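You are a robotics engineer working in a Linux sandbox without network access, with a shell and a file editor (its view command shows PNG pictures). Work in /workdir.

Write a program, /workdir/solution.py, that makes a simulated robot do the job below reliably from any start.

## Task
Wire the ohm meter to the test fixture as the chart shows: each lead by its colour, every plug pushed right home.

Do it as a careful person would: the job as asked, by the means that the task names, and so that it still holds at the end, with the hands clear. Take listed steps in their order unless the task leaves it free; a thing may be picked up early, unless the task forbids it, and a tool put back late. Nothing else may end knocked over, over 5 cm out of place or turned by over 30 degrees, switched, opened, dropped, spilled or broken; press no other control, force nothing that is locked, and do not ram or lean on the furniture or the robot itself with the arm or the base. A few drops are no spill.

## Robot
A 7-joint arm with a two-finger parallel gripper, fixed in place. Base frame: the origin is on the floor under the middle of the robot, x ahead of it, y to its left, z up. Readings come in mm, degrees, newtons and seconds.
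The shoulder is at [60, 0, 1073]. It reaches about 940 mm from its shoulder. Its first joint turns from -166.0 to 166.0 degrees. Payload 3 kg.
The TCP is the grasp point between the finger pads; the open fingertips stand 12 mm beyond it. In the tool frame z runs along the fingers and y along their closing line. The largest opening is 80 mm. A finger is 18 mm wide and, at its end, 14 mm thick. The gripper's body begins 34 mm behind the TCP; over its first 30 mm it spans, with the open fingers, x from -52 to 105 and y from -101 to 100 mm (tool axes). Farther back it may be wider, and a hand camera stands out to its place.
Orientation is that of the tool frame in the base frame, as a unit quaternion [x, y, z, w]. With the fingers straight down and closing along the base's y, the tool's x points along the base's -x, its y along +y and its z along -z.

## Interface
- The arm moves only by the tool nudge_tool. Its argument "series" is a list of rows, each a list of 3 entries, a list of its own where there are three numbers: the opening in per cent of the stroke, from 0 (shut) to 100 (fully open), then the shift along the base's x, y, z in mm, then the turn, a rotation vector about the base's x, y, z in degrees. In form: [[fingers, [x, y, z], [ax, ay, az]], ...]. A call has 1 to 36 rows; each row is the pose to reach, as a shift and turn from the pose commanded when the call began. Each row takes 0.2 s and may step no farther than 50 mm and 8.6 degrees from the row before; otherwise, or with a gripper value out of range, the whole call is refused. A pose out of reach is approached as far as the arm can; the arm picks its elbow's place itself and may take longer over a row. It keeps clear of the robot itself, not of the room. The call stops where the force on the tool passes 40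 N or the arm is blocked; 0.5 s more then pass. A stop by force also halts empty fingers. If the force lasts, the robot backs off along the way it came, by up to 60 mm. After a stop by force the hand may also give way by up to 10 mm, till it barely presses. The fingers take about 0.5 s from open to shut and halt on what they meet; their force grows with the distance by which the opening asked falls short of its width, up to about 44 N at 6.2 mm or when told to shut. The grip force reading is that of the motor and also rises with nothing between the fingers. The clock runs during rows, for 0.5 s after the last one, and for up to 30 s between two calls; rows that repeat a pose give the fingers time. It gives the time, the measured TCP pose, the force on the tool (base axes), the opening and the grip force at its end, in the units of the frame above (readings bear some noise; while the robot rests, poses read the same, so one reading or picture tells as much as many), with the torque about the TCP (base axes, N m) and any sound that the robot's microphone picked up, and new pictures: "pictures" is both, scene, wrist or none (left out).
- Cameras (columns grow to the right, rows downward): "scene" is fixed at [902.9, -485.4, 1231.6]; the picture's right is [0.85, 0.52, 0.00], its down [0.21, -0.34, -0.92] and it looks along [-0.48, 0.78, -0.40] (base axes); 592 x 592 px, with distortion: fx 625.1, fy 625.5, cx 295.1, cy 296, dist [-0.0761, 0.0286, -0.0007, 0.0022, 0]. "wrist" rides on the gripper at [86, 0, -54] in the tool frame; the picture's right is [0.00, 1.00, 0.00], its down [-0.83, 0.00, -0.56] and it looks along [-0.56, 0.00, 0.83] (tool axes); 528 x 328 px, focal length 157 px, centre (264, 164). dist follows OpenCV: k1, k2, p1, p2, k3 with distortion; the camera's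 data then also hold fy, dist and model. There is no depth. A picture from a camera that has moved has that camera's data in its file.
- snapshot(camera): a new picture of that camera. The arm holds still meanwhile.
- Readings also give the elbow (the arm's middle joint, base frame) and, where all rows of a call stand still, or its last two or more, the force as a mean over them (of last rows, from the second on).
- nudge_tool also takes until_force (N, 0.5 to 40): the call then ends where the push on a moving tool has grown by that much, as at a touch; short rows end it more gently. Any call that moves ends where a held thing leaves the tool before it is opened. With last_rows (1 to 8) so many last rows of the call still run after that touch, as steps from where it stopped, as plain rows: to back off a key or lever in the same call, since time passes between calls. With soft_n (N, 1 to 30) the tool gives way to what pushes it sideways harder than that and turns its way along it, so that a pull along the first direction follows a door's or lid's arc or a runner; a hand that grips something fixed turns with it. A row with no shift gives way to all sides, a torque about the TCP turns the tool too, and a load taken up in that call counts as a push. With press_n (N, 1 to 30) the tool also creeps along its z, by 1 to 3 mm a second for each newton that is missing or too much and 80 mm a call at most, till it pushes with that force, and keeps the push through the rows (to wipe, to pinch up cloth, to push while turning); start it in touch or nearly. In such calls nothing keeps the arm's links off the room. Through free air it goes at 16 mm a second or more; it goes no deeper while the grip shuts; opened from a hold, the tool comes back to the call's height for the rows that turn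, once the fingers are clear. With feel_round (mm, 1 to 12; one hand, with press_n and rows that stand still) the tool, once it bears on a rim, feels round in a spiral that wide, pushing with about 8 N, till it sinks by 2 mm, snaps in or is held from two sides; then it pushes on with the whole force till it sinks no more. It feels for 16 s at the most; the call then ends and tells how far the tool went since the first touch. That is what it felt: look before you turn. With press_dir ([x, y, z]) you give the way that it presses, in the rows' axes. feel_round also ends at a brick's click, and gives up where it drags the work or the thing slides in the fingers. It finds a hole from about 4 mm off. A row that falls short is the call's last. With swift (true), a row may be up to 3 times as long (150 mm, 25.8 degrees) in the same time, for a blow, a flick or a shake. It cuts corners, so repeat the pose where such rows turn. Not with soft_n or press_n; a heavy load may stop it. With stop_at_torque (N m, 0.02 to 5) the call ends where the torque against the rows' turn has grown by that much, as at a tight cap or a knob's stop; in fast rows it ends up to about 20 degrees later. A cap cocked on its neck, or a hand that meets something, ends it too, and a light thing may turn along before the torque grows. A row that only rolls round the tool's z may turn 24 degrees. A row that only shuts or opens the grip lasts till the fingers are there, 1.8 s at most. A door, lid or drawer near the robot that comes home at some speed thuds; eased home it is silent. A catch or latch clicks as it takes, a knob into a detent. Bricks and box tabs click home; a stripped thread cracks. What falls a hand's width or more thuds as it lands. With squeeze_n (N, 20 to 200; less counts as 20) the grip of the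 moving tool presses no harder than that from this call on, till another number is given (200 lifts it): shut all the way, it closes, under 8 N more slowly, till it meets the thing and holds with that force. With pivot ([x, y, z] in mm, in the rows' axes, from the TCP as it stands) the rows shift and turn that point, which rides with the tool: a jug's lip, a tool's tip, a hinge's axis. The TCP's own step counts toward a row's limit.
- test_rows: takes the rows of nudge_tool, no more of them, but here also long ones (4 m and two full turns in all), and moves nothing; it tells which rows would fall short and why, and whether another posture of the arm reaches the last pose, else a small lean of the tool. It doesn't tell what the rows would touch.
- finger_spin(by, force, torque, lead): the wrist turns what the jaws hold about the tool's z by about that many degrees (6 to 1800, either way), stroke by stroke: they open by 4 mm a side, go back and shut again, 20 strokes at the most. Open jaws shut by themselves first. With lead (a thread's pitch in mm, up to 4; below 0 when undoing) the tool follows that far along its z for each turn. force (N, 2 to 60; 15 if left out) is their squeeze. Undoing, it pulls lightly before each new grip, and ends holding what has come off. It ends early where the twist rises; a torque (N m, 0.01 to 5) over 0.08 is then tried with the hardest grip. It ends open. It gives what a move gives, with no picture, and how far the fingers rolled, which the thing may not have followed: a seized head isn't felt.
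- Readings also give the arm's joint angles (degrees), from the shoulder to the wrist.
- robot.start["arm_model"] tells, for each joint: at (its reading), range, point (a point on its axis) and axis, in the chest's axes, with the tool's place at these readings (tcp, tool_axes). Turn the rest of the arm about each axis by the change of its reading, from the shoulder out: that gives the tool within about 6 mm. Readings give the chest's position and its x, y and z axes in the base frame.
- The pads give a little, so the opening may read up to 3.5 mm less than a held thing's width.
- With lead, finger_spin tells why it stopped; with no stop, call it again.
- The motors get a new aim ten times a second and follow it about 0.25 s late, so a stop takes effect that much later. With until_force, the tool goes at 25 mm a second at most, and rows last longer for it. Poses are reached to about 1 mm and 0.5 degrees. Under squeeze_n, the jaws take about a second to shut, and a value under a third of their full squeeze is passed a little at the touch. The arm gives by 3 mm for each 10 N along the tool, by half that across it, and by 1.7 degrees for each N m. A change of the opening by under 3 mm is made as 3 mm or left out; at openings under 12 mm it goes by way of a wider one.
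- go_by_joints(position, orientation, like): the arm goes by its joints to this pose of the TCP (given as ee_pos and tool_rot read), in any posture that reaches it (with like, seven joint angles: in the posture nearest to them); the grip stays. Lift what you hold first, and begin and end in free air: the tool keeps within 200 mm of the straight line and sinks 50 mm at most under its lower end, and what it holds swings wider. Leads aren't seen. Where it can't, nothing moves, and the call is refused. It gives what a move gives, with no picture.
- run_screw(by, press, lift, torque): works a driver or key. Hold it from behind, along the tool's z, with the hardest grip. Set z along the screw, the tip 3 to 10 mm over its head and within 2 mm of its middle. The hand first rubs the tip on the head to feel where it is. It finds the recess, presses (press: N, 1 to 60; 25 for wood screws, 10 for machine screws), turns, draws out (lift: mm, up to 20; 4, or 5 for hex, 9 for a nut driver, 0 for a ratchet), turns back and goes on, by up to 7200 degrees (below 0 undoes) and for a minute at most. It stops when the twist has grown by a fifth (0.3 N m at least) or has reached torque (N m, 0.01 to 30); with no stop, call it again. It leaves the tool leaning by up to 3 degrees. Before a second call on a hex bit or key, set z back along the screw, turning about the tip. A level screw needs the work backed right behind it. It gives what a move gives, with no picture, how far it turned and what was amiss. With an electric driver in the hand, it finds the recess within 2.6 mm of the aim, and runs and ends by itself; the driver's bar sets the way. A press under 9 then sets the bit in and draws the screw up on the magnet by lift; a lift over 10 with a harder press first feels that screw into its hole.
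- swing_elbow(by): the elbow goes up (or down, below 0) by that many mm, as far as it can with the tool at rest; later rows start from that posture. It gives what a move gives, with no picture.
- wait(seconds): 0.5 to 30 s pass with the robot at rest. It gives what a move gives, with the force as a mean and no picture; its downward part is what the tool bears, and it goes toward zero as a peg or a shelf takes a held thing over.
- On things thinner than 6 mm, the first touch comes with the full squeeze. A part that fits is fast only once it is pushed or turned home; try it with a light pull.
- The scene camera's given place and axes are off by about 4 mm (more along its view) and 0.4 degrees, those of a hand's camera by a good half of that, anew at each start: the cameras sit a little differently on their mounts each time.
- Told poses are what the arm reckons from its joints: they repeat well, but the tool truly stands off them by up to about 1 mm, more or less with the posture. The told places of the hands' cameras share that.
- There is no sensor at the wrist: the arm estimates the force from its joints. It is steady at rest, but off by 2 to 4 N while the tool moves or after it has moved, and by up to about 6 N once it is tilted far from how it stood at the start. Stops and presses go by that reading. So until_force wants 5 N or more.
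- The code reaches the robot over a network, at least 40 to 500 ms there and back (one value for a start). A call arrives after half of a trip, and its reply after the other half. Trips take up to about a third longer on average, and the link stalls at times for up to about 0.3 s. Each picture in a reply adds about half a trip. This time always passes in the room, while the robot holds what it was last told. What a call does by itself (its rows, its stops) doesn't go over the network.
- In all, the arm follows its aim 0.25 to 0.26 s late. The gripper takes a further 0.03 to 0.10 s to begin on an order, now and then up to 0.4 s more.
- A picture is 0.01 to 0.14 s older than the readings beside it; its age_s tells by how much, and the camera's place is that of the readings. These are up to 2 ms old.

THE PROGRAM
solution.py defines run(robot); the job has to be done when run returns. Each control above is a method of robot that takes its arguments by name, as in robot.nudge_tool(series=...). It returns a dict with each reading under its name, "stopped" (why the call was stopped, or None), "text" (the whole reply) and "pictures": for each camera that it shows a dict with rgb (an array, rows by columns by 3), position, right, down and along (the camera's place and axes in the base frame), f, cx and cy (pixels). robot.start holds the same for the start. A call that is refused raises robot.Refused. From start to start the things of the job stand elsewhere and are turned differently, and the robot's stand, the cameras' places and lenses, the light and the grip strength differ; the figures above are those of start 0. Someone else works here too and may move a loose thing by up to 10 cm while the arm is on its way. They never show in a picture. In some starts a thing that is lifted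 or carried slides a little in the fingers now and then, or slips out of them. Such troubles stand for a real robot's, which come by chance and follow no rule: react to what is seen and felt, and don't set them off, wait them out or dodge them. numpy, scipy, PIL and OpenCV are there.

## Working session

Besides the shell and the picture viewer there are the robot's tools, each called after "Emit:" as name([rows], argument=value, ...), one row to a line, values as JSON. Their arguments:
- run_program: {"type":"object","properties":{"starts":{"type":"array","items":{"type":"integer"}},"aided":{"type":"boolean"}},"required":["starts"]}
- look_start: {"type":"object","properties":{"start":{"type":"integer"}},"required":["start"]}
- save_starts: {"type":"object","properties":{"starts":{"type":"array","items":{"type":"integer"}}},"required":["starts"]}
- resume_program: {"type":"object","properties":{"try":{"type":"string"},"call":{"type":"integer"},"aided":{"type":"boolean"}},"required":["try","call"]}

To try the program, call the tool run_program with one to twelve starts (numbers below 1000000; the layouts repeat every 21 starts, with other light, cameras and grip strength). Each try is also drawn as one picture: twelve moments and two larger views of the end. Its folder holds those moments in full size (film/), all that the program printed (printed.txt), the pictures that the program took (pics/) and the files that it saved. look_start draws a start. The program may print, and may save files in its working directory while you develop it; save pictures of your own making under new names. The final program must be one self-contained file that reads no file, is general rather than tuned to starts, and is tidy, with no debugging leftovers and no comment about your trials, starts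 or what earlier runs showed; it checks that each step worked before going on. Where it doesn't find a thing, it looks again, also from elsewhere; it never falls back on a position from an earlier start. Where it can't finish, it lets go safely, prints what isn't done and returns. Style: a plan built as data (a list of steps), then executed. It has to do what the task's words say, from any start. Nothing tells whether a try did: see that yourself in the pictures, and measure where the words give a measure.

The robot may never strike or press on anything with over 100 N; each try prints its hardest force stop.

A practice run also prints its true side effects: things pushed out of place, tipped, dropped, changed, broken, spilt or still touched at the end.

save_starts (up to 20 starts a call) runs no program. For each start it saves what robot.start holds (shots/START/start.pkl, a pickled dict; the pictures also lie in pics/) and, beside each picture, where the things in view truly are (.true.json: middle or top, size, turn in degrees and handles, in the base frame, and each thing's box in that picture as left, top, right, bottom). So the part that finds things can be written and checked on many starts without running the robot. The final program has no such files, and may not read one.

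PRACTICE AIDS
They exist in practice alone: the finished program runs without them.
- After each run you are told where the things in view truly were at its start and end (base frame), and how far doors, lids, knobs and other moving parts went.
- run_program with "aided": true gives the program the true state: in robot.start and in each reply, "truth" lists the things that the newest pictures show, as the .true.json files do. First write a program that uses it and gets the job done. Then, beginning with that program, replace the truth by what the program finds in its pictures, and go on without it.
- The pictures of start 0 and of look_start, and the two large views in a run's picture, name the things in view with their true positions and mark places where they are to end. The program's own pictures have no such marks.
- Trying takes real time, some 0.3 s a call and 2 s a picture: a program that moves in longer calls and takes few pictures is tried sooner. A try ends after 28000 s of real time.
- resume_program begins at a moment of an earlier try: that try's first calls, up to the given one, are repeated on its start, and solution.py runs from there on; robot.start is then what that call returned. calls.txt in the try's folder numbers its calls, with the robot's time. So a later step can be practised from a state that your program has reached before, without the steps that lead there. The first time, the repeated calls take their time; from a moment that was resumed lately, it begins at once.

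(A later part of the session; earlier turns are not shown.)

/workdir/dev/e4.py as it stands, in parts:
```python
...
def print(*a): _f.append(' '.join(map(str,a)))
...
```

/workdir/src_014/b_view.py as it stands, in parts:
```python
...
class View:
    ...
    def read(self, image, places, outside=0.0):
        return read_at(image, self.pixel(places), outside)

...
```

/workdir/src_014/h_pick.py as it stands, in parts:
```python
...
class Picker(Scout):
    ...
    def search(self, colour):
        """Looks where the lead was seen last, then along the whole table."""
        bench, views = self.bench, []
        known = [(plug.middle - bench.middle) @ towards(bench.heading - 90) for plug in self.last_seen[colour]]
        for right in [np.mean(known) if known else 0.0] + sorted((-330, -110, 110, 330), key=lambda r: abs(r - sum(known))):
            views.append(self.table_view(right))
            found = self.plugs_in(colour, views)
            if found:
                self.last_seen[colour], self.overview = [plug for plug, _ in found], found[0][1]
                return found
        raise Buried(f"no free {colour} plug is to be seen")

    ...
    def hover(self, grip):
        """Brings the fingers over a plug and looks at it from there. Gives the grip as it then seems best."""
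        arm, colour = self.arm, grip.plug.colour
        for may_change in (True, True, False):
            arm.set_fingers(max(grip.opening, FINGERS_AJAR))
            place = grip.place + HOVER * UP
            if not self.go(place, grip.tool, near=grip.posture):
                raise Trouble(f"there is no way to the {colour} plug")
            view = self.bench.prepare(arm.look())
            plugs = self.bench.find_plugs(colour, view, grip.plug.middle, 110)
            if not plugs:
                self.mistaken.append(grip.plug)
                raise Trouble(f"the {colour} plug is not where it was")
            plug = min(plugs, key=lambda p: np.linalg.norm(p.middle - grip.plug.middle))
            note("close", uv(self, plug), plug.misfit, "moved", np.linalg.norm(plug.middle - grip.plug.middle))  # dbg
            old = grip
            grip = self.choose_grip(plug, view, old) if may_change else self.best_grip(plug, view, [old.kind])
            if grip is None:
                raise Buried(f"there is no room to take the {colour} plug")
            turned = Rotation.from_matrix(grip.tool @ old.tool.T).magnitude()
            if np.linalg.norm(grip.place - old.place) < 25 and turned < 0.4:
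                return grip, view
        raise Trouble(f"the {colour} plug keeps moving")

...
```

Emit:
run_program(starts=[1,2,7,12,13,14,15,16,17,18,19,20], aided=true)

```text
start 1: the program ran to its end; ended at 959 s after 579 calls; force stops 1, the hardest at 40 N; side effects: none; picture: runs/014_start1/film.png
truly, at the start (base frame, mm): red lead middle [266.0, 556.0, 742.0]; red plug middle [380.0, 459.0, 746.0], turned -126.0 degrees; red plug middle [351.0, 432.0, 746.0], turned -133.0 degrees; yellow lead middle [516.0, 146.0, 744.0]; yellow plug middle [399.0, 243.0, 746.0], turned -118.0 degrees; yellow plug middle [428.0, 264.0, 746.0], turned -139.0 degrees; blue lead middle [755.0, 218.0, 742.0]; blue plug middle [682.0, 87.0, 746.0], turned 151.0 degrees; blue plug middle [650.0, 111.0, 746.0], turned 164.0 degrees; black lead middle [64.0, 527.0, 742.0]; black plug middle [199.0, 464.0, 746.0], turned 50.0 degrees; black plug middle [178.0, 430.0, 746.0], turned -8.0 degrees; green lead middle [462.0, 219.0, 743.0]; green plug middle [375.0, 345.0, 746.0], turned 26.0 degrees; green plug middle [416.0, 357.0, 746.0], turned 37.0 degrees; test fixture middle [555.0, 398.0, 777.0], turned -46.0 degrees
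truly, at the end (base frame, mm): red lead middle [375.0, 477.0, 837.0]; red plug middle [402.0, 454.0, 746.0], turned -153.0 degrees; red plug middle [500.0, 400.0, 806.0], turned 54.0 degrees; yellow lead middle [445.0, 509.0, 819.0]; yellow plug middle [348.0, 581.0, 806.0], turned 46.0 degrees; yellow plug middle [472.0, 428.0, 806.0], turned 31.0 degrees; blue lead middle [513.0, 485.0, 862.0]; blue plug middle [376.0, 553.0, 806.0], turned 114.0 degrees; blue plug middle [556.0, 343.0, 806.0], turned 54.0 degrees; black lead middle [514.0, 469.0, 841.0]; black plug middle [404.0, 525.0, 806.0], turned 108.0 degrees; black plug middle [584.0, 314.0, 806.0], turned 49.0 degrees; green lead middle [547.0, 406.0, 846.0]; green plug middle [528.0, 371.0, 806.0], turned 97.0 degrees; green plug middle [433.0, 496.0, 806.0], turned 26.0 degrees; test fixture middle [555.0, 398.0, 777.0], turned -46.0 degrees
Not done: the red plug is not home in the meter

start 2: the program ran to its end; ended at 2173 s after 1207 calls; force stops 1, the hardest at 40 N; side effects: none; picture: runs/014_start2/film.png
truly, at the start (base frame, mm): red lead middle [208.0, 635.0, 742.0]; red plug middle [324.0, 542.0, 746.0], turned -125.0 degrees; red plug middle [296.0, 514.0, 746.0], turned -131.0 degrees; yellow lead middle [405.0, 282.0, 742.0]; yellow plug middle [288.0, 375.0, 746.0], turned -148.0 degrees; yellow plug middle [317.0, 403.0, 746.0], turned -145.0 degrees; blue lead middle [701.0, 250.0, 742.0]; blue plug middle [602.0, 137.0, 746.0], turned 139.0 degrees; blue plug middle [576.0, 167.0, 746.0], turned 152.0 degrees; black lead middle [109.0, 537.0, 741.0]; black plug middle [251.0, 489.0, 746.0], turned 63.0 degrees; black plug middle [233.0, 453.0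, 746.0], turned 63.0 degrees; green lead middle [535.0, 387.0, 742.0]; green plug middle [392.0, 432.0, 746.0], turned -139.0 degrees; green plug middle [409.0, 468.0, 746.0], turned 77.0 degrees; ohm meter middle [368.0, 686.0, 767.0], turned -45.0 degrees
truly, at the end (base frame, mm): red lead middle [410.0, 678.0, 824.0]; red plug middle [501.0, 517.0, 806.0], turned 30.0 degrees; red plug middle [284.0, 716.0, 806.0], turned 20.0 degrees; yellow lead middle [435.0, 617.0, 831.0]; yellow plug middle [469.0, 540.0, 806.0], turned 66.0 degrees; yellow plug middle [312.0, 687.0, 806.0], turned 56.0 degrees; blue lead middle [496.0, 612.0, 834.0]; blue plug middle [341.0, 659.0, 806.0], turned 170.0 degrees; blue plug middle [565.0, 470.0, 806.0], turned 51.0 degrees; black lead middle [472.0, 568.0, 832.0]; black plug middle [369.0, 631.0, 806.0], turned -175.0 degrees; black plug middle [598.0, 446.0, 806.0], turned 36.0 degrees; green lead middle [509.0, 500.0, 819.0]; green plug middle [397.0, 602.0, 806.0], turned -121.0 degrees; green plug middle [522.0, 434.0, 746.0], turned 92.0 degrees; ohm meter middle [367.0, 686.0, 767.0], turned -45.0 degrees
Not done: the green plug is not home in the fixture

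start 7: the program ran to its end; ended at 1538 s after 1009 calls; force stops 0; side effects: none; picture: runs/014_start7/film.png
truly, at the start (base frame, mm): red lead middle [139.0, 625.0, 742.0]; red plug middle [255.0, 530.0, 746.0], turned -125.0 degrees; red plug middle [226.0, 502.0, 746.0], turned -132.0 degrees; yellow lead middle [471.0, 264.0, 743.0]; yellow plug middle [328.0, 311.0, 746.0], turned -138.0 degrees; yellow plug middle [345.0, 344.0, 746.0], turned 10.0 degrees; blue lead middle [742.0, 193.0, 742.0]; blue plug middle [607.0, 128.0, 746.0], turned 116.0 degrees; blue plug middle [595.0, 166.0, 746.0], turned 129.0 degrees; black lead middle [170.0, 515.0, 742.0]; black plug middle [283.0, 418.0, 746.0], turned -13.0 degrees; black plug middle [254.0, 391.0, 746.0], turned -110.0 degrees; green lead middle [417.0, 348.0, 743.0]; green plug middle [307.0, 450.0, 746.0], turned 40.0 degrees; green plug middle [338.0, 475.0, 746.0], turned 40.0 degrees; ohm meter middle [332.0, 651.0, 767.0], turned -45.0 degrees
truly, at the end (base frame, mm): red lead middle [363.0, 624.0, 839.0]; red plug middle [454.0, 489.0, 806.0], turned 52.0 degrees; red plug middle [249.0, 680.0, 806.0], turned -45.0 degrees; yellow lead middle [401.0, 530.0, 818.0]; yellow plug middle [277.0, 652.0, 806.0], turned 31.0 degrees; yellow plug middle [368.0, 521.0, 761.0], turned -35.0 degrees; blue lead middle [416.0, 570.0, 828.0]; blue plug middle [513.0, 435.0, 806.0], turned 42.0 degrees; blue plug middle [305.0, 624.0, 806.0], turned 32.0 degrees; black lead middle [462.0, 551.0, 824.0]; black plug middle [334.0, 595.0, 806.0], turned 37.0 degrees; black plug middle [543.0, 408.0, 806.0], turned 57.0 degrees; green lead middle [467.0, 496.0, 837.0];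 green plug middle [484.0, 462.0, 806.0], turned 103.0 degrees; green plug middle [362.0, 567.0, 807.0], turned 49.0 degrees; ohm meter middle [332.0, 651.0, 767.0], turned -45.0 degrees
Not done: the yellow plug is not home in the fixture

start 12: the program ran to its end; ended at 841 s after 467 calls; force stops 0; side effects: none; picture: runs/014_start12/film.png
truly, at the start (base frame, mm): red lead middle [254.0, 744.0, 742.0]; red plug middle [334.0, 615.0, 746.0], turned -157.0 degrees; red plug middle [295.0, 605.0, 746.0], turned -163.0 degrees; yellow lead middle [539.0, 270.0, 742.0]; yellow plug middle [432.0, 371.0, 746.0], turned -140.0 degrees; yellow plug middle [461.0, 399.0, 746.0], turned -139.0 degrees; blue lead middle [795.0, 225.0, 742.0]; blue plug middle [654.0, 174.0, 746.0], turned 117.0 degrees; blue plug middle [645.0, 213.0, 746.0], turned 151.0 degrees; black lead middle [210.0, 563.0, 742.0]; black plug middle [340.0, 487.0, 746.0], turned 28.0 degrees; black plug middle [315.0, 456.0, 746.0], turned -115.0 degrees; green lead middle [532.0, 403.0, 742.0]; green plug middle [410.0, 490.0, 746.0], turned -157.0 degrees; green plug middle [437.0, 519.0, 746.0], turned 60.0 degrees; test fixture middle [580.0, 530.0, 777.0], turned -50.0 degrees
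truly, at the end (base frame, mm): red lead middle [448.0, 696.0, 829.0]; red plug middle [525.0, 536.0, 806.0], turned -149.0 degrees; red plug middle [320.0, 751.0, 806.0], turned -161.0 degrees; yellow lead middle [486.0, 680.0, 814.0]; yellow plug middle [499.0, 567.0, 806.0], turned 60.0 degrees; yellow plug middle [348.0, 723.0, 806.0], turned 50.0 degrees; blue lead middle [524.0, 624.0, 841.0]; blue plug middle [376.0, 694.0, 806.0], turned 162.0 degrees; blue plug middle [576.0, 475.0, 806.0], turned 44.0 degrees; black lead middle [537.0, 598.0, 836.0]; black plug middle [404.0, 666.0, 806.0], turned 135.0 degrees; black plug middle [602.0, 444.0, 806.0], turned 37.0 degrees; green lead middle [565.0, 570.0, 832.0]; green plug middle [551.0, 506.0, 806.0], turned 87.0 degrees; green plug middle [433.0, 638.0, 806.0], turned 37.0 degrees; test fixture middle [580.0, 530.0, 777.0], turned -50.0 degrees
All ten plugs are home.

start 13: the program ran to its end; ended at 1607 s after 882 calls; force stops 0; side effects: none; picture: runs/014_start13/film.png
truly, at the start (base frame, mm): red lead middle [176.0, 721.0, 742.0]; red plug middle [302.0, 639.0, 746.0], turned -119.0 degrees; red plug middle [276.0, 609.0, 746.0], turned -125.0 degrees; yellow lead middle [467.0, 407.0, 742.0]; yellow plug middle [321.0, 437.0, 746.0], turned -121.0 degrees; yellow plug middle [334.0, 475.0, 746.0], turned -118.0 degrees; blue lead middle [704.0, 347.0, 743.0]; blue plug middle [614.0, 223.0, 746.0], turned 138.0 degrees; blue plug middle [590.0, 254.0, 746.0], turned -42.0 degrees; black lead middle [97.0, 619.0, 740.0]; black plug middle [241.0, 582.0, 746.0], turned 69.0 degrees; black plug middle [227.0, 545.0, 746.0], turned 69.0 degrees; green lead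 middle [604.0, 426.0, 744.0]; green plug middle [467.0, 488.0, 746.0], turned -122.0 degrees; green plug middle [489.0, 521.0, 746.0], turned -123.0 degrees
truly, at the end (base frame, mm): red lead middle [447.0, 731.0, 816.0]; red plug middle [517.0, 604.0, 806.0], turned 106.0 degrees; red plug middle [284.0, 786.0, 806.0], turned 75.0 degrees; yellow lead middle [451.0, 741.0, 809.0]; yellow plug middle [490.0, 633.0, 806.0], turned 148.0 degrees; yellow plug middle [313.0, 758.0, 806.0], turned 46.0 degrees; blue lead middle [458.0, 649.0, 834.0]; blue plug middle [341.0, 730.0, 806.0], turned -128.0 degrees; blue plug middle [377.0, 619.0, 750.0], turned 40.0 degrees; black lead middle [502.0, 661.0, 844.0]; black plug middle [369.0, 701.0, 806.0], turned 72.0 degrees; black plug middle [597.0, 514.0, 806.0], turned 17.0 degrees; green lead middle [536.0, 616.0, 836.0]; green plug middle [544.0, 573.0, 806.0], turned -121.0 degrees; green plug middle [397.0, 673.0, 806.0], turned 36.0 degrees; ohm meter middle [368.0, 757.0, 767.0], turned -45.0 degrees
Not done: the blue plug is not home in the fixture

start 14: the program ran to its end; ended at 978 s after 460 calls; force stops 0; side effects: none; picture: runs/014_start14/film.png
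truly, at the start (base frame, mm): red lead middle [151.0, 739.0, 743.0]; red plug middle [243.0, 620.0, 746.0], turned -142.0 degrees; red plug middle [208.0, 600.0, 746.0], turned 25.0 degrees; yellow lead middle [467.0, 213.0, 742.0]; yellow plug middle [386.0, 339.0, 746.0], turned -166.0 degrees; yellow plug middle [422.0, 356.0, 746.0], turned -166.0 degrees; blue lead middle [744.0, 314.0, 742.0]; blue plug middle [697.0, 171.0, 746.0], turned 162.0 degrees; blue plug middle [661.0, 189.0, 746.0], turned 174.0 degrees; black lead middle [197.0, 600.0, 742.0]; black plug middle [281.0, 476.0, 746.0], turned -36.0 degrees; black plug middle [245.0, 458.0, 746.0], turned -121.0 degrees; green lead middle [540.0, 377.0, 742.0]; green plug middle [408.0, 439.0, 746.0], turned -138.0 degrees; green plug middle [424.0, 475.0, 746.0], turned 73.0 degrees
truly, at the end (base frame, mm): red lead middle [398.0, 684.0, 820.0]; red plug middle [498.0, 523.0, 806.0], turned 47.0 degrees; red plug middle [284.0, 715.0, 806.0], turned 19.0 degrees; yellow lead middle [447.0, 621.0, 821.0]; yellow plug middle [467.0, 549.0, 806.0], turned 129.0 degrees; yellow plug middle [312.0, 687.0, 806.0], turned 47.0 degrees; blue lead middle [468.0, 607.0, 835.0]; blue plug middle [560.0, 472.0, 806.0], turned 53.0 degrees; blue plug middle [341.0, 659.0, 806.0], turned 31.0 degrees; black lead middle [510.0, 599.0, 849.0]; black plug middle [369.0, 631.0, 806.0], turned -139.0 degrees; black plug middle [591.0, 447.0, 806.0], turned 51.0 degrees; green lead middle [512.0, 520.0, 826.0]; green plug middle [529.0, 498.0, 807.0], turned 62.0 degrees; green plug middle [397.0, 602.0, 806.0], turned 35.0 degrees; ohm meter middle [367.0, 686.0, 767.0], turned -45.0 degrees
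All ten plugs are home.

start 15: the program ran to its end; ended at 1927 s after 1180 calls; force stops 0; side effects: none; picture: runs/014_start15/film.png
truly, at the start (base frame, mm): red lead middle [33.0, 706.0, 743.0]; red plug middle [155.0, 614.0, 746.0], turned 11.0 degrees; red plug middle [134.0, 604.0, 746.0], turned 117.0 degrees; yellow lead middle [391.0, 267.0, 742.0]; yellow plug middle [261.0, 341.0, 746.0], turned -139.0 degrees; yellow plug middle [285.0, 373.0, 746.0], turned -136.0 degrees; blue lead middle [661.0, 364.0, 742.0]; blue plug middle [594.0, 229.0, 746.0], turned 154.0 degrees; blue plug middle [561.0, 252.0, 746.0], turned 166.0 degrees; black lead middle [80.0, 597.0, 743.0]; black plug middle [194.0, 503.0, 746.0], turned 37.0 degrees; black plug middle [167.0, 473.0, 746.0], turned 43.0 degrees; green lead middle [470.0, 362.0, 742.0]; green plug middle [350.0, 452.0, 746.0], turned -158.0 degrees; green plug middle [378.0, 480.0, 746.0], turned 58.0 degrees
truly, at the end (base frame, mm): red lead middle [313.0, 642.0, 840.0]; red plug middle [283.0, 558.0, 746.0], turned -140.0 degrees; red plug middle [450.0, 542.0, 806.0], turned -130.0 degrees; yellow lead middle [295.0, 600.0, 810.0]; yellow plug middle [242.0, 687.0, 806.0], turned 37.0 degrees; yellow plug middle [183.0, 494.0, 749.0], turned 41.0 degrees; blue lead middle [418.0, 611.0, 830.0]; blue plug middle [503.0, 482.0, 806.0], turned 46.0 degrees; blue plug middle [270.0, 659.0, 806.0], turned 19.0 degrees; black lead middle [424.0, 601.0, 831.0]; black plug middle [298.0, 631.0, 806.0], turned 138.0 degrees; black plug middle [529.0, 451.0, 806.0], turned 33.0 degrees; green lead middle [465.0, 563.0, 844.0]; green plug middle [477.0, 512.0, 806.0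], turned 89.0 degrees; green plug middle [327.0, 603.0, 806.0], turned 34.0 degrees; ohm meter middle [297.0, 686.0, 767.0], turned -45.0 degrees
Not done: the red plug is not home in the meter; the yellow plug is not home in the fixture

start 16: the program ran to its end; ended at 729 s after 374 calls; force stops 0; side effects: none; picture: runs/014_start16/film.png
truly, at the start (base frame, mm): red lead middle [232.0, 538.0, 742.0]; red plug middle [355.0, 453.0, 746.0], turned -121.0 degrees; red plug middle [328.0, 423.0, 746.0], turned -127.0 degrees; yellow lead middle [487.0, 143.0, 742.0]; yellow plug middle [374.0, 241.0, 746.0], turned -152.0 degrees; yellow plug middle [403.0, 267.0, 746.0], turned -151.0 degrees; blue lead middle [746.0, 273.0, 742.0]; blue plug middle [682.0, 137.0, 746.0], turned 155.0 degrees; blue plug middle [649.0, 158.0, 746.0], turned 168.0 degrees; black lead middle [121.0, 518.0, 742.0]; black plug middle [249.0, 440.0, 746.0], turned 27.0 degrees; black plug middle [223.0, 409.0, 746.0], turned -117.0 degrees; green lead middle [447.0, 287.0, 742.0]; green plug middle [299.0, 310.0, 746.0], turned -131.0 degrees; green plug middle [310.0, 349.0, 746.0], turned 106.0 degrees; test fixture middle [585.0, 416.0, 777.0], turned -38.0 degrees
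truly, at the end (base frame, mm): red lead middle [423.0, 563.0, 828.0]; red plug middle [530.0, 411.0, 806.0], turned 68.0 degrees; red plug middle [320.0, 610.0, 806.0], turned 19.0 degrees; yellow lead middle [487.0, 563.0, 845.0]; yellow plug middle [348.0, 581.0, 806.0], turned 49.0 degrees; yellow plug middle [499.0, 436.0, 806.0], turned -28.0 degrees; blue lead middle [505.0, 508.0, 833.0]; blue plug middle [376.0, 553.0, 806.0], turned 74.0 degrees; blue plug middle [593.0, 362.0, 806.0], turned 56.0 degrees; black lead middle [520.0, 484.0, 829.0]; black plug middle [404.0, 525.0, 806.0], turned 125.0 degrees; black plug middle [625.0, 337.0, 806.0], turned 54.0 degrees; green lead middle [550.0, 501.0, 816.0]; green plug middle [433.0, 496.0, 806.0], turned 49.0 degrees; green plug middle [562.0, 386.0, 806.0], turned 75.0 degrees; ohm meter middle [403.0, 580.0, 767.0], turned -45.0 degrees
All ten plugs are home.

start 17: the program ran to its end; ended at 2161 s after 1117 calls; force stops 1, the hardest at 40 N; side effects: none; picture: runs/014_start17/film.png
truly, at the start (base frame, mm): red lead middle [269.0, 630.0, 742.0]; red plug middle [367.0, 513.0, 746.0], turned -147.0 degrees; red plug middle [330.0, 497.0, 746.0], turned -153.0 degrees; yellow lead middle [491.0, 249.0, 742.0]; yellow plug middle [361.0, 328.0, 746.0], turned -126.0 degrees; yellow plug middle [390.0, 358.0, 746.0], turned -137.0 degrees; blue lead middle [772.0, 341.0, 742.0]; blue plug middle [766.0, 191.0, 746.0], turned -168.0 degrees; blue plug middle [727.0, 198.0, 746.0], turned -130.0 degrees; black lead middle [154.0, 516.0, 742.0]; black plug middle [281.0, 435.0, 746.0], turned 26.0 degrees; black plug middle [255.0, 405.0, 746.0], turned -117.0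 degrees; green lead middle [598.0, 265.0, 742.0]; green plug middle [475.0, 348.0, 746.0], turned -150.0 degrees; green plug middle [501.0, 381.0, 746.0], turned 76.0 degrees; ohm meter middle [438.0, 615.0, 767.0], turned -45.0 degrees
truly, at the end (base frame, mm): red lead middle [462.0, 595.0, 834.0]; red plug middle [550.0, 440.0, 806.0], turned 70.0 degrees; red plug middle [355.0, 645.0, 806.0], turned 23.0 degrees; yellow lead middle [502.0, 503.0, 849.0]; yellow plug middle [383.0, 617.0, 806.0], turned 48.0 degrees; yellow plug middle [521.0, 467.0, 806.0], turned 16.0 degrees; blue lead middle [558.0, 375.0, 784.0]; blue plug middle [608.0, 385.0, 806.0], turned 39.0 degrees; blue plug middle [498.0, 376.0, 752.0], turned -95.0 degrees; black lead middle [587.0, 516.0, 817.0]; black plug middle [638.0, 358.0, 806.0], turned 39.0 degrees; black plug middle [440.0, 560.0, 806.0], turned -44.0 degrees; green lead middle [596.0, 510.0, 812.0]; green plug middle [579.0, 413.0, 806.0], turned 95.0 degrees; green plug middle [468.0, 532.0, 806.0], turned 37.0 degrees; test fixture middle [605.0, 440.0, 777.0], turned -43.0 degrees
Not done: the blue plug is not home in the meter

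start 18: the program ran to its end; ended at 1408 s after 738 calls; force stops 3, the hardest at 40 N; side effects: none; picture: runs/014_start18/film.png
truly, at the start (base frame, mm): red lead middle [172.0, 636.0, 742.0]; red plug middle [288.0, 541.0, 746.0], turned -125.0 degrees; red plug middle [259.0, 514.0, 746.0], turned -132.0 degrees; yellow lead middle [457.0, 267.0, 742.0]; yellow plug middle [314.0, 312.0, 746.0], turned -125.0 degrees; yellow plug middle [331.0, 348.0, 746.0], turned -122.0 degrees; blue lead middle [721.0, 275.0, 742.0]; blue plug middle [679.0, 131.0, 746.0], turned 164.0 degrees; blue plug middle [643.0, 147.0, 746.0], turned 177.0 degrees; black lead middle [150.0, 523.0, 742.0]; black plug middle [254.0, 415.0, 746.0], turned 13.0 degrees; black plug middle [222.0, 392.0, 746.0], turned -131.0 degrees; green lead middle [539.0, 303.0, 742.0]; green plug middle [398.0, 354.0, 746.0], turned -155.0 degrees; green plug middle [417.0, 390.0, 746.0], turned 81.0 degrees; test fixture middle [553.0, 452.0, 777.0], turned -43.0 degrees
truly, at the end (base frame, mm): red lead middle [435.0, 602.0, 815.0]; red plug middle [498.0, 451.0, 806.0], turned 66.0 degrees; red plug middle [284.0, 645.0, 806.0], turned 12.0 degrees; yellow lead middle [451.0, 596.0, 825.0]; yellow plug middle [313.0, 617.0, 806.0], turned 46.0 degrees; yellow plug middle [468.0, 479.0, 806.0], turned -20.0 degrees; blue lead middle [487.0, 540.0, 823.0]; blue plug middle [341.0, 588.0, 806.0], turned 178.0 degrees; blue plug middle [556.0, 397.0, 806.0], turned 73.0 degrees; black lead middle [513.0, 515.0, 824.0]; black plug middle [369.0, 560.0, 806.0], turned 130.0 degrees; black plug middle [585.0, 369.0, 806.0], turned 53.0 degrees; green lead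 middle [521.0, 465.0, 847.0]; green plug middle [527.0, 424.0, 806.0], turned -21.0 degrees; green plug middle [397.0, 532.0, 806.0], turned -145.0 degrees; ohm meter middle [368.0, 615.0, 767.0], turned -45.0 degrees
All ten plugs are home.

start 19: the program ran to its end; ended at 688 s after 387 calls; force stops 0; side effects: none; picture: runs/014_start19/film.png
truly, at the start (base frame, mm): red lead middle [210.0, 570.0, 742.0]; red plug middle [328.0, 478.0, 746.0], turned -124.0 degrees; red plug middle [299.0, 450.0, 746.0], turned -130.0 degrees; yellow lead middle [457.0, 174.0, 742.0]; yellow plug middle [359.0, 288.0, 746.0], turned -164.0 degrees; yellow plug middle [393.0, 309.0, 746.0], turned -161.0 degrees; blue lead middle [764.0, 165.0, 742.0]; blue plug middle [627.0, 104.0, 746.0], turned 115.0 degrees; blue plug middle [616.0, 142.0, 746.0], turned 127.0 degrees; black lead middle [107.0, 511.0, 742.0]; black plug middle [236.0, 436.0, 746.0], turned 28.0 degrees; black plug middle [212.0, 404.0, 746.0], turned -115.0 degrees; green lead middle [435.0, 253.0, 743.0]; green plug middle [340.0, 370.0, 746.0], turned 34.0 degrees; green plug middle [374.0, 390.0, 746.0], turned -176.0 degrees; test fixture middle [546.0, 427.0, 777.0], turned -50.0 degrees
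truly, at the end (base frame, mm): red lead middle [401.0, 591.0, 824.0]; red plug middle [491.0, 434.0, 806.0], turned 49.0 degrees; red plug middle [284.0, 645.0, 806.0], turned 11.0 degrees; yellow lead middle [413.0, 520.0, 814.0]; yellow plug middle [465.0, 465.0, 806.0], turned 122.0 degrees; yellow plug middle [312.0, 617.0, 806.0], turned 36.0 degrees; blue lead middle [492.0, 522.0, 845.0]; blue plug middle [341.0, 588.0, 806.0], turned 166.0 degrees; blue plug middle [542.0, 372.0, 806.0], turned 49.0 degrees; black lead middle [510.0, 498.0, 841.0]; black plug middle [369.0, 560.0, 806.0], turned 132.0 degrees; black plug middle [567.0, 342.0, 806.0], turned 47.0 degrees; green lead middle [520.0, 517.0, 816.0]; green plug middle [397.0, 532.0, 806.0], turned 43.0 degrees; green plug middle [516.0, 403.0, 806.0], turned -4.0 degrees; test fixture middle [546.0, 427.0, 777.0], turned -50.0 degrees
All ten plugs are home.

start 20: the program ran to its end; ended at 892 s after 448 calls; force stops 0; side effects: none; picture: runs/014_start20/film.png
truly, at the start (base frame, mm): red lead middle [163.0, 540.0, 742.0]; red plug middle [309.0, 507.0, 746.0], turned -97.0 degrees; red plug middle [295.0, 469.0, 746.0], turned -106.0 degrees; yellow lead middle [456.0, 100.0, 732.0]; yellow plug middle [381.0, 229.0, 746.0], turned 20.0 degrees; yellow plug middle [419.0, 242.0, 746.0], turned 20.0 degrees; blue lead middle [736.0, 183.0, 742.0]; blue plug middle [690.0, 40.0, 746.0], turned 163.0 degrees; blue plug middle [654.0, 57.0, 746.0], turned 175.0 degrees; black lead middle [277.0, 519.0, 744.0]; black plug middle [380.0, 413.0, 746.0], turned -38.0 degrees; black plug middle [348.0, 390.0, 746.0], turned 21.0 degrees; green lead middle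 [592.0, 227.0, 742.0]; green plug middle [457.0, 293.0, 746.0], turned -148.0 degrees; green plug middle [480.0, 327.0, 746.0], turned 69.0 degrees; test fixture middle [582.0, 405.0, 777.0], turned -42.0 degrees
truly, at the end (base frame, mm): red lead middle [469.0, 562.0, 819.0]; red plug middle [527.0, 404.0, 806.0], turned 67.0 degrees; red plug middle [320.0, 610.0, 806.0], turned 22.0 degrees; yellow lead middle [465.0, 514.0, 833.0]; yellow plug middle [348.0, 581.0, 806.0], turned 103.0 degrees; yellow plug middle [497.0, 431.0, 806.0], turned 37.0 degrees; blue lead middle [519.0, 498.0, 834.0]; blue plug middle [586.0, 350.0, 806.0], turned 44.0 degrees; blue plug middle [376.0, 553.0, 806.0], turned 17.0 degrees; black lead middle [555.0, 484.0, 831.0]; black plug middle [615.0, 323.0, 806.0], turned 56.0 degrees; black plug middle [404.0, 525.0, 806.0], turned -30.0 degrees; green lead middle [567.0, 475.0, 816.0]; green plug middle [556.0, 377.0, 806.0], turned 94.0 degrees; green plug middle [433.0, 496.0, 806.0], turned 31.0 degrees; test fixture middle [582.0, 405.0, 777.0], turned -42.0 degrees
All ten plugs are home.
```

```bash
cd /workdir && cat dev/brief.py dev/ends.py && python3 dev/ends.py 014 1,2,7,13,15,17
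```

```text
"""brief.py tag starts: prints only the connect blocks in which something was amiss"""
import sys,glob,re
for s in sys.argv[2].split(','):
    d=sorted(glob.glob(f'/workdir/runs/{sys.argv[1]}*_start{s}'))[-1]
    blocks=open(d+'/dbg.txt').read().split('\n== ')[1:]
    print('--- start',s,len(blocks),'blocks')
    for b in blocks:
        if re.search('TROUBLE|no snap|stir|Traceback|limit',b) or len(sys.argv)>3:
            L=[l.strip() for l in b.split('\n') if not l.startswith(('lay True','end:','refused')) or '#' in l]
            t=' | '.join(L); t=re.sub(r'(\d\.\d)\d',r'\1',t); t=re.sub(r' +',' ',t).replace(', ',',').replace("'",'')
            t=t.replace('truth: right/back/up','T').replace('clutter','cl').replace('it sank and bears again,or is he','sank').replace('the force on the tool changed by','')
            print('==',t[:int(sys.argv[4]) if len(sys.argv)>4 else 900])
exec(open('/workdir/dev/off.py').read())
tiles=[]
for s in sys.argv[2].split(','):
    d=rundir(sys.argv[1],s); b=bench_of(sys.argv[1],s); log=load(sys.argv[1],s); v=View(log[-1],b.mount)
    sh=Sheet(b.spot(0,20,60),b.heading-90,270,150,0.7); im=(v.read(v.rgb,sh.places())[::-1]*255).astype(np.uint8).copy()
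    cv2.putText(im,s,(4,200),0,0.6,(255,0,255)); tiles.append(im)
sheet_of(tiles,4)
```

```bash
cd /workdir && for s in 1 2 7 13 15 17; do echo "--- $s"; grep -E "^==|TROUBLE" runs/014_start$s/dbg.txt | sed -E 's/ #[0-9]+//g' | cut -c1-70 | tr '\n' '|' | sed 's/TROUBLE/T:/g; s/there is no room to take/noroom/g; s/is to be seen//g' | cut -c1-1500; echo; done
```

```text
--- 1
== green 34|== green 71|== red 104|T: noroom the red plug|== yellow 116|== yellow 142|== black 188|== black 217|== blue 248|== blue 276|== red 328|== red 369|T: noroom a red plug|== red 376|T: the red cord can't be taken anywhere|== red 389|T: noroom a red plug|== red 395|T: the red cord can't be taken anywhere|== red 408|T: noroom a red plug|== red 414|T: the red cord can't be taken anywhere|== check meter|== check fixture|== red 439|T: noroom a red plug|== red 444|T: the red cord can't be taken anywhere|== red 457|T: noroom a red plug|== red 463|T: the red cord can't be taken anywhere|== red 476|T: noroom a red plug|== red 482|T: the red cord can't be taken anywhere|== check meter|== check fixture|== red 507|T: noroom a red plug|== red 512|T: the red cord can't be taken anywhere|== red 525|T: noroom a red plug|== red 531|T: the red cord can't be taken anywhere|== red 544|T: noroom a red plug|== red 550|T: the red cord can't be taken anywhere|== check meter|== check fixture|

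--- 2
== green 36|T: the green plug did not go home in the meter|== green 109|T: no free green plug |== red 132|T: the red plug did not go home in the fixture|== red 204|== red 239|T: the fingers did not come down round the red plug|== red 265|T: the fingers did not get the red plug squarely|== red 292|T: the red plug sits badly in the fingers|== red 326|== black 405|== black 433|T: the fingers did not come down round the black plug|== black 446|T: the fingers did not come down round the black plug|== black 455|T: the fingers did not come down round the black plug|== black 464|T: the fingers did not come down round the black plug|== black 492|T: the fingers did not come down round the black plug|== black 505|T: the fingers did not come down round the black plug|== yellow 514|T: no free yellow plug |== blue 536|== blue 566|== green 597|T: no free green plug |== green 621|== green 671|T: the green plug did not go home in the fixture|== green 754|T: the green plug sits badly in the fingers|== green 801|T: the green plug is not where it was|== green 817|T: the green cord can't be taken anywhere|== green 832|T: no free green plug |== green 852|T: the fingers did not get the green cord|== black 873|== yellow 903|T: no free yellow plug |== yellow 927|== yellow 983|== check meter|== check fixture|== green 1036|T: noroom a green plug|== green 1042|T: the green cord can't be taken anywhere|== green 1057|T: noroom a green plug|== green 1061|T: the green cord can't be taken anywhere|== green 1

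--- 7
== green 35|== green 75|T: the fingers did not come down round the green plug|== green 89|T: the fingers did not come down round the green plug|== green 102|== red 135|T: the red plug sits badly in the fingers|== red 171|T: the red plug sits badly in the fingers|== red 205|T: the red plug sits badly in the fingers|== black 262|== black 287|== yellow 339|== yellow 366|T: no free yellow plug |== yellow 392|T: the yellow cord can't be taken anywhere|== yellow 408|T: no free yellow plug |== yellow 431|T: the yellow cord can't be taken anywhere|== yellow 447|T: no free yellow plug |== yellow 471|T: the yellow cord can't be taken anywhere|== blue 487|== blue 523|== red 554|== red 583|== yellow 615|T: no free yellow plug |== yellow 640|T: the yellow cord can't be taken anywhere|== yellow 656|T: no free yellow plug |== yellow 679|T: the yellow cord can't be taken anywhere|== yellow 695|T: no free yellow plug |== yellow 719|T: the yellow cord can't be taken anywhere|== check meter|== check fixture|== yellow 746|T: no free yellow plug |== yellow 769|T: the yellow cord can't be taken anywhere|== yellow 785|T: no free yellow plug |== yellow 808|T: the yellow cord can't be taken anywhere|== yellow 824|T: no free yellow plug |== yellow 848|T: the yellow cord can't be taken anywhere|== check meter|== check fixture|== yellow 877|T: no free yellow plug |== yellow 899|T: the yellow cord can't be taken anywhere|== yellow 915|T: no free yellow plug |== yellow 938|T: the yellow cord can't be take

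--- 13
== green 44|== green 81|T: the green plug did not go home in the fixture|== green 153|T: the green plug sits badly in the fingers|== green 201|== red 234|T: the red plug did not go home in the fixture|== red 314|== red 338|== black 368|== black 397|T: the black plug sits badly in the fingers|== black 418|T: the black plug sits badly in the fingers|== black 435|T: the black plug sits badly in the fingers|== black 452|T: the black cord can't be taken anywhere|== black 471|T: the black plug sits badly in the fingers|== black 494|== yellow 523|== yellow 548|== blue 580|== blue 623|T: noroom a blue plug|== blue 635|T: the blue cord can't be taken anywhere|== blue 647|T: noroom a blue plug|== blue 652|T: the blue cord can't be taken anywhere|== blue 665|T: noroom a blue plug|== blue 670|T: the blue cord can't be taken anywhere|== blue 683|T: noroom a blue plug|== blue 688|T: the blue cord can't be taken anywhere|== blue 701|T: noroom a blue plug|== blue 706|T: the blue cord can't be taken anywhere|== blue 719|T: noroom a blue plug|== blue 724|T: the blue cord can't be taken anywhere|== check meter|== check fixture|== blue 748|T: noroom a blue plug|== blue 753|T: the blue cord can't be taken anywhere|== blue 766|T: noroom a blue plug|== blue 771|T: the blue cord can't be taken anywhere|== blue 784|T: noroom a blue plug|== blue 789|T: the blue cord can't be taken anywhere|== check meter|== check fixture|== blue 813|T: noroom a blue plug|== blue 818|T: the blue cord can't be taken any

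--- 15
== green 35|== green 74|== red 112|T: the fingers did not come down round the red plug|== red 127|T: the fingers did not come down round the red plug|== red 143|T: the fingers did not come down round the red plug|== black 159|== black 186|== blue 218|== blue 247|== yellow 279|== yellow 311|T: there is no way to the fixture's socket|== yellow 332|T: there is no way to the fixture's socket|== yellow 351|T: there is no way to the fixture's socket|== yellow 368|T: there is no way to the fixture's socket|== yellow 421|T: there is no way to the fixture's socket|== yellow 438|T: there is no way to the fixture's socket|== red 455|T: noroom a red plug|== red 459|T: noroom a red plug|== red 490|T: the fingers did not get the red cord|== red 515|T: the fingers did not get the red cord|== red 540|T: the red plug is not where it was|== red 582|== red 611|T: the fingers did not come down round the red plug|== red 624|T: the fingers did not come down round the red plug|== red 636|T: the fingers did not come down round the red plug|== red 648|T: the red cord can't be taken anywhere|== red 661|T: the fingers did not come down round the red plug|== red 675|T: the fingers did not come down round the red plug|== yellow 687|T: there is no way to the fixture's socket|== yellow 706|T: there is no way to the fixture's socket|== yellow 725|T: there is no way to the fixture's socket|== yellow 744|T: there is no way to the fixture's socket|== yellow 793|T: there is no way to the fixture's socket|== yel

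--- 17
== green 35|== green 73|== red 129|== red 169|== yellow 202|T: noroom a yellow plug|== black 208|== black 235|== blue 278|== blue 309|T: no free blue plug |== blue 328|T: no free blue plug |== blue 377|T: the blue cord can't be taken anywhere|== blue 399|T: the blue plug sits badly in the fingers|== blue 488|T: the blue plug did not go home in the meter|== blue 568|T: no free blue plug |== yellow 584|T: noroom a yellow plug|== yellow 590|T: the yellow cord can't be taken anywhere|== yellow 608|T: noroom a yellow plug|== yellow 612|T: the yellow cord can't be taken anywhere|== yellow 630|T: noroom a yellow plug|== yellow 634|T: the yellow cord can't be taken anywhere|== blue 652|T: no free blue plug |== blue 670|T: the blue cord can't be taken anywhere|== blue 684|T: no free blue plug |== blue 700|T: the blue cord can't be taken anywhere|== blue 714|T: no free blue plug |== blue 731|T: the blue cord can't be taken anywhere|== check meter|== check fixture|== yellow 753|T: noroom a yellow plug|== yellow 758|T: the yellow cord can't be taken anywhere|== yellow 776|T: noroom a yellow plug|== yellow 780|== yellow 834|T: the fingers did not come down round the yellow plug|== yellow 847|T: the fingers did not come down round the yellow plug|== yellow 860|T: the fingers did not come down round the yellow plug|== yellow 872|T: the yellow cord can't be taken anywhere|== yellow 886|== blue 929|T: no free blue plug |== blue 947|T: the blue cord can't be taken anywhere|== blue 958|T: no fr
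```

View /workdir/view/a.png

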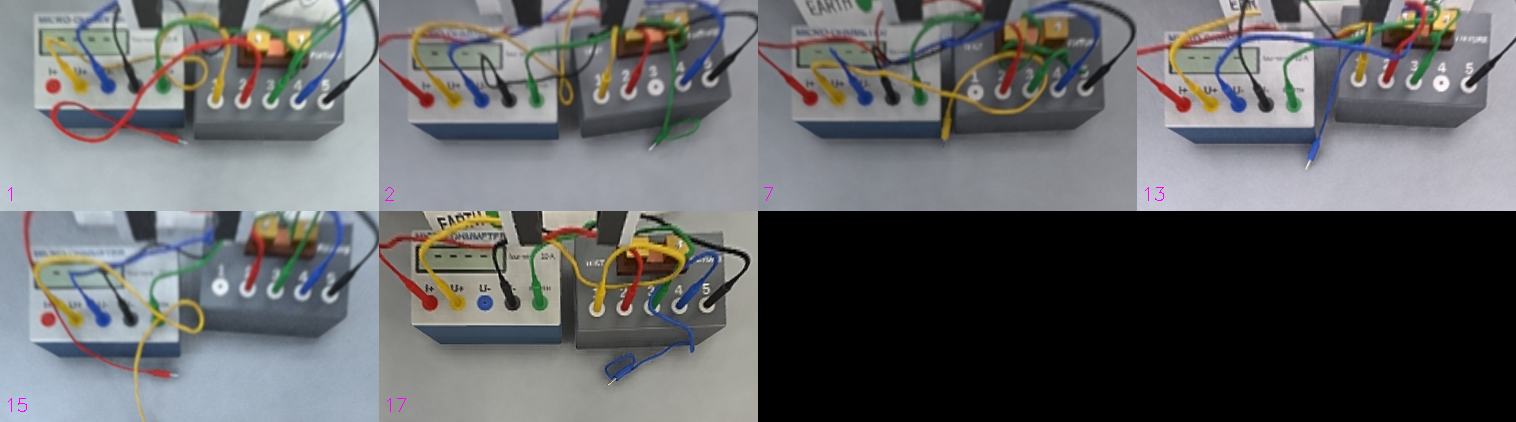

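```bash
cd /workdir && for s in 1 2 7 12 13 14 15 16 17 18 19 20; do grep -h "^mount" runs/014_start$s/dbg.txt | cut -c1-50 | tr '\n' ' '; done; echo; python3 - <<'E'
import re
for s in (2,13,17):
    t=open(f'/workdir/runs/014_start{s}/dbg.txt').read().split('\n== ')[1:]
    for b in t:
        if 'did not go home' in b:
            b=re.sub(r'(\d\.\d)\d',r'\1',b); b=re.sub(r' +',' ',b).replace('\n',' | ').replace("'",'')
            print(s,'==',b[:1300],'\n')
E
```

```text
mount [ 1. , 0.6,-0.7] [-0.3,-0.8,-0.9] #6 #7 #8 # mount [ 0.2,-0.2,-0.9] [ 0.3,-0.2,-2. ] #6 #7 #8 # mount [ 1.6,-1.1, 2. ] [0.6,0.8,0.4] #6 #7 #8 #9 mount [-2.1, 0.5, 0.9] [-0.4,-0.4,-4. ] #6 #7 #8 # mount [ 2.3,-0.9, 1.4] [ 0.4,-0.5,-1.4] #8 #9 #10  mount [ 0.1,-0.6,-0.4] [ 0.1,-1. ,-0. ] #6 #7 #8 # mount [-2.5, 0.3,-3. ] [-0.2,-2.6,-1.9] #6 #7 #8 # mount [0.2,0.6,2.5] [-0.6,-0.9,-1.5] #6 #7 #8 #9 mount [-0.1, 1.4,-6. ] [-0.5,-2.9, 0.9] #6 #7 #8 # mount [ 1. , 1.8,-0.2] [-0.6, 0.2, 0.4] #6 #7 #8 # mount [ 1.6,-1.3,-0.3] [ 0.3,-1.2, 1.9] #6 #7 #8 # mount [ 1.1,-0.5, 5.2] [ 0.5,-1.2,-1.1] #6 #7 #8 # 
2 == green 36 #10 | found [(u62 d61 e182 h110, 0.0), (u75 d100 e144 h109, 0.0)] [((0, 0, -12), 50), ((0, 0, -12), 50)] #11 | close u62 d61 e182 h110 0.0 moved 0.3 | take (0, 0, -12) clutter 0.0 high 0.5 width 10.5 | spot [-108., -12., 0.] 15 29.3 #12 | loose 1.5 T(ax1) | take (40.0, 0.0, 0.0) clutter 0.0 high 0.5 width 11.2 #13 | slide 1.5 T(ax1 tilt-8) | carry (meter, 4) 0 wound 0.0 #14 | slide 0.3 T(ax-0 tilt8) | enter 5.1 [ -0.5, 2.8,-12.1] it sank and  | push 5.3 1.4 no snap #15 | slide -0.9 T(ax-0 tilt-0) | sweep False [ 0.4,-0.2, 0.9] | enter -0.1 [-0.5,-1.4,-2.4]  | enter 2.0 [ -3. , 4. ,-10.4]  | push -7.0 18.8 no snap #16 | slide -4.5 T(ax-9 tilt62) | sweep False [-0.2, 0.3, 2.1] | enter 9.3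 [ 0. , 0.4,-9.4]  | push -3.0 18.0 no snap #17 | TROUBLE the green plug did not go home in the meter 

2 == red 132 #23 | found [(u-59 d102 e132 h-91, 0.0), (u-59 d62 e173 h-91, 0.0)] [((40.0, 20, 0), 13), ((0, 0, 12), 51)] #24 | close u-61 d62 e173 h-91 0.0 moved 1.8 | take (0, 0, 12) clutter 0.0 high 0.2 width 10.7 | spot [ 36.,-120., 0.] 0 36.4 #25 | loose 0.5 T(ax0) | take (40.0, 0.0, 0.0) clutter 0.0 high 0.3 width 10.8 #26 | slide -0.9 T(ax-0 tilt-5) | carry (fixture, 1) 0 wound 0.0 #27 | slide -1.9 T(ax-2 tilt5) | enter 4.5 [ -1.2, 3.2,-12.9] it sank and  | push 4.6 0.7 no snap #28 | slide -2.1 T(ax-2 tilt-2) | sweep False [-0.4, 0. , 2.2] | enter -0.0 [ 0.2, 4.1,-12.3] it sank and  | push 3.2 2.0 no snap #29 | slide -2.5 T(ax-3 tilt-2) | sweep False [-0.1,-0.1, 1.7] | enter 0.5 [ -0.1, 3.3,-14.1] it sank and  | push 1.8 0.1 no snap #30 | TROUBLE the red plug did not go home in the fixture 

2 == green 671 #107 | found [(u180 d55 e206 h142, 0.0)] [((0, 0, -12), 51)] #108 | close u181 d56 e205 h136 0.0 moved 1.4 | take (0, 0, -12) clutter 0.0 high 0.2 width 10.7 | spot [-24.,-72., 0.] 30 22.1 #109 | loose 0.5 T(ax-0) | take (40.0, 0.0, 0.0) clutter 0.0 high 0.4 width 11.2 #110 | slide 0.9 T(ax0 tilt-8) | carry (fixture, 2) 0 wound 0.0 | lay True | lay True | lay True | lay True #111 | slide -1.3 T(ax-1 tilt8) | enter 3.6 [ -0.6, 3.3,-11.3] it sank and  | push 6.2 0.9 no snap #112 | slide 1.5 T(ax-1 tilt1) | sweep False [-0.4, 0.3, 1.2] | enter 2.7 [ 0.4, 4.7,-16.6] it sank and  | push 0.7 0.4 no snap #113 | slide -1.9 T(ax-2 tilt-5) | sweep False [0.1,0.5,1.6] | enter 0.0 [-3.8, 3.5,-4.8]  | enter 4.6 [ -5.3, 5.9,-12. ] it sank and  | enter 9.8 [-0.4,-5.6,-9.8]  | push -5.1 13.3 no snap #114 | TROUBLE the green plug did not go home in the fixture 

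13 == green 81 #18 | found [(u5 d81 e156 h61, 0.0)] [((40.0, 0, 0), 4)] #19 | close u6 d80 e157 h61 0.0 moved 1.2 | take (40.0, 0, 0) clutter 0.3 high 0.4 width 10.7 #20 | slide 0.1 T(ax-1 tilt0) | carry (fixture, 2) 0 wound 0.0 | lay True | lay True | lay True | lay True #21 | slide -1.1 T(ax-2 tilt-0) | enter 6.6 [-0.2, 0.2,-6.6]  | push 0.0 3.7 no snap #22 | slide -3.7 T(ax-4 tilt-0) | sweep False [-0.1, 0.2, 1. ] | enter 8.7 [-0.5, 0.7,-8.7]  | push -0.0 24.7 SNAP #23 | H f2 3.8 T-0 |  [127 t=228] nudge_tool pop [-0.8, 1.4, 0.1] #24 | slide 3.7 T(ax4 tilt-0) | sweep True [ -6.6,-21.9, 2.3] | enter 8.2 [-0.3, 0.2,-8.2] : the force o | push -0.4 17.1 SNAP #25 | H f2 4.0 T-0 |  [142 t=259] nudge_tool pop [-0.8, 0.9,-0.5] #26 | TROUBLE the green plug did not go home in the fixture 

13 == red 234 #37 | found [(u-96 d59 e175 h-86, 0.0), (u-93 d99 e135 h-85, 0.0)] [((0, 0, 12), 51), ((40.0, 20, 0), 14)] #38 | close u-96 d60 e174 h-86 0.0 moved 0.5 | take (0, 0, 12) clutter 0.0 high 0.0 width 10.7 | spot [ 12.,-108., 0.] -15 28.3 #39 | loose -0.5 T(ax0) | take (40.0, 0.0, 0.0) clutter 0.0 high 1.2 width 10.9 #40 | slide -1.1 T(ax-1 tilt-7) | carry (fixture, 1) 0 wound 0.0 #41 | slide -2.3 T(ax-3 tilt7) | enter 4.1 [ -0.4, 2.1,-11. ] it sank and  | push 5.4 2.1 no snap #42 | slide -2.5 T(ax-3 tilt-1) | sweep False [-1. , 0.2, 0.8] | enter 0.0 [ -0.5, 3. ,-13.6] it sank and  | push 3.9 0.5 no snap #43 | slide -2.5 T(ax-2 tilt-1) | sweep False [ 0.2,-0.3, 2.3] | enter -0.0 [ 1.8,-0.4,-2.5]  | enter 2.2 [-4.2, 2.4,-8.4]  | enter 8.3 [-0.2,-5.7,-8.3]  | push -2.9 14.8 no snap #44 | TROUBLE the red plug did not go home in the fixture 

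17 == blue 488 #83 | found [(u317 d89 e205 h-149, 0.0)] [((0, 0, 0), 42)] #84 | close u317 d89 e205 h-149 0.0 moved 0.3 | take (0, 0, 0) clutter 0.0 high 1.1 width 10.9 | spot [-12.,-36., 0.] 0 10.0 #85 | loose -16.0 T(ax-16) | take (40.0, 0.0, 0.0) clutter 0.0 high 1.3 width 10.9 #86 | slide -1.5 T(ax-1 tilt-1) | carry (meter, 2) 0 wound 0.0 | lay True | lay True | lay True | lay True #87 | slide 4.9 T(ax1 tilt4) | enter 3.3 [ 1.3,-0.7,-6.3]  | push 5.7 4.2 no snap #88 | slide -6.5 T(ax-7 tilt11) | sweep False [0.5,0.2,1.8] | enter 0.7 [-5. ,-0.1,-4.2]  | enter 3.8 [-4.4, 6.3,-8.3]  | enter 7.9 [ 1.1,-5. ,-7.9] : the force o | push 3.2 2.6 no snap #89 | slide -5.9 T(ax-8 tilt54) | sweep False [ 0.4,-0.7, 1.5] | enter 9.4 [-0.3,-0.3,-9.4]  | push 2.5 3.8 no snap #90 | TROUBLE the blue plug did not go home in the meter 
```

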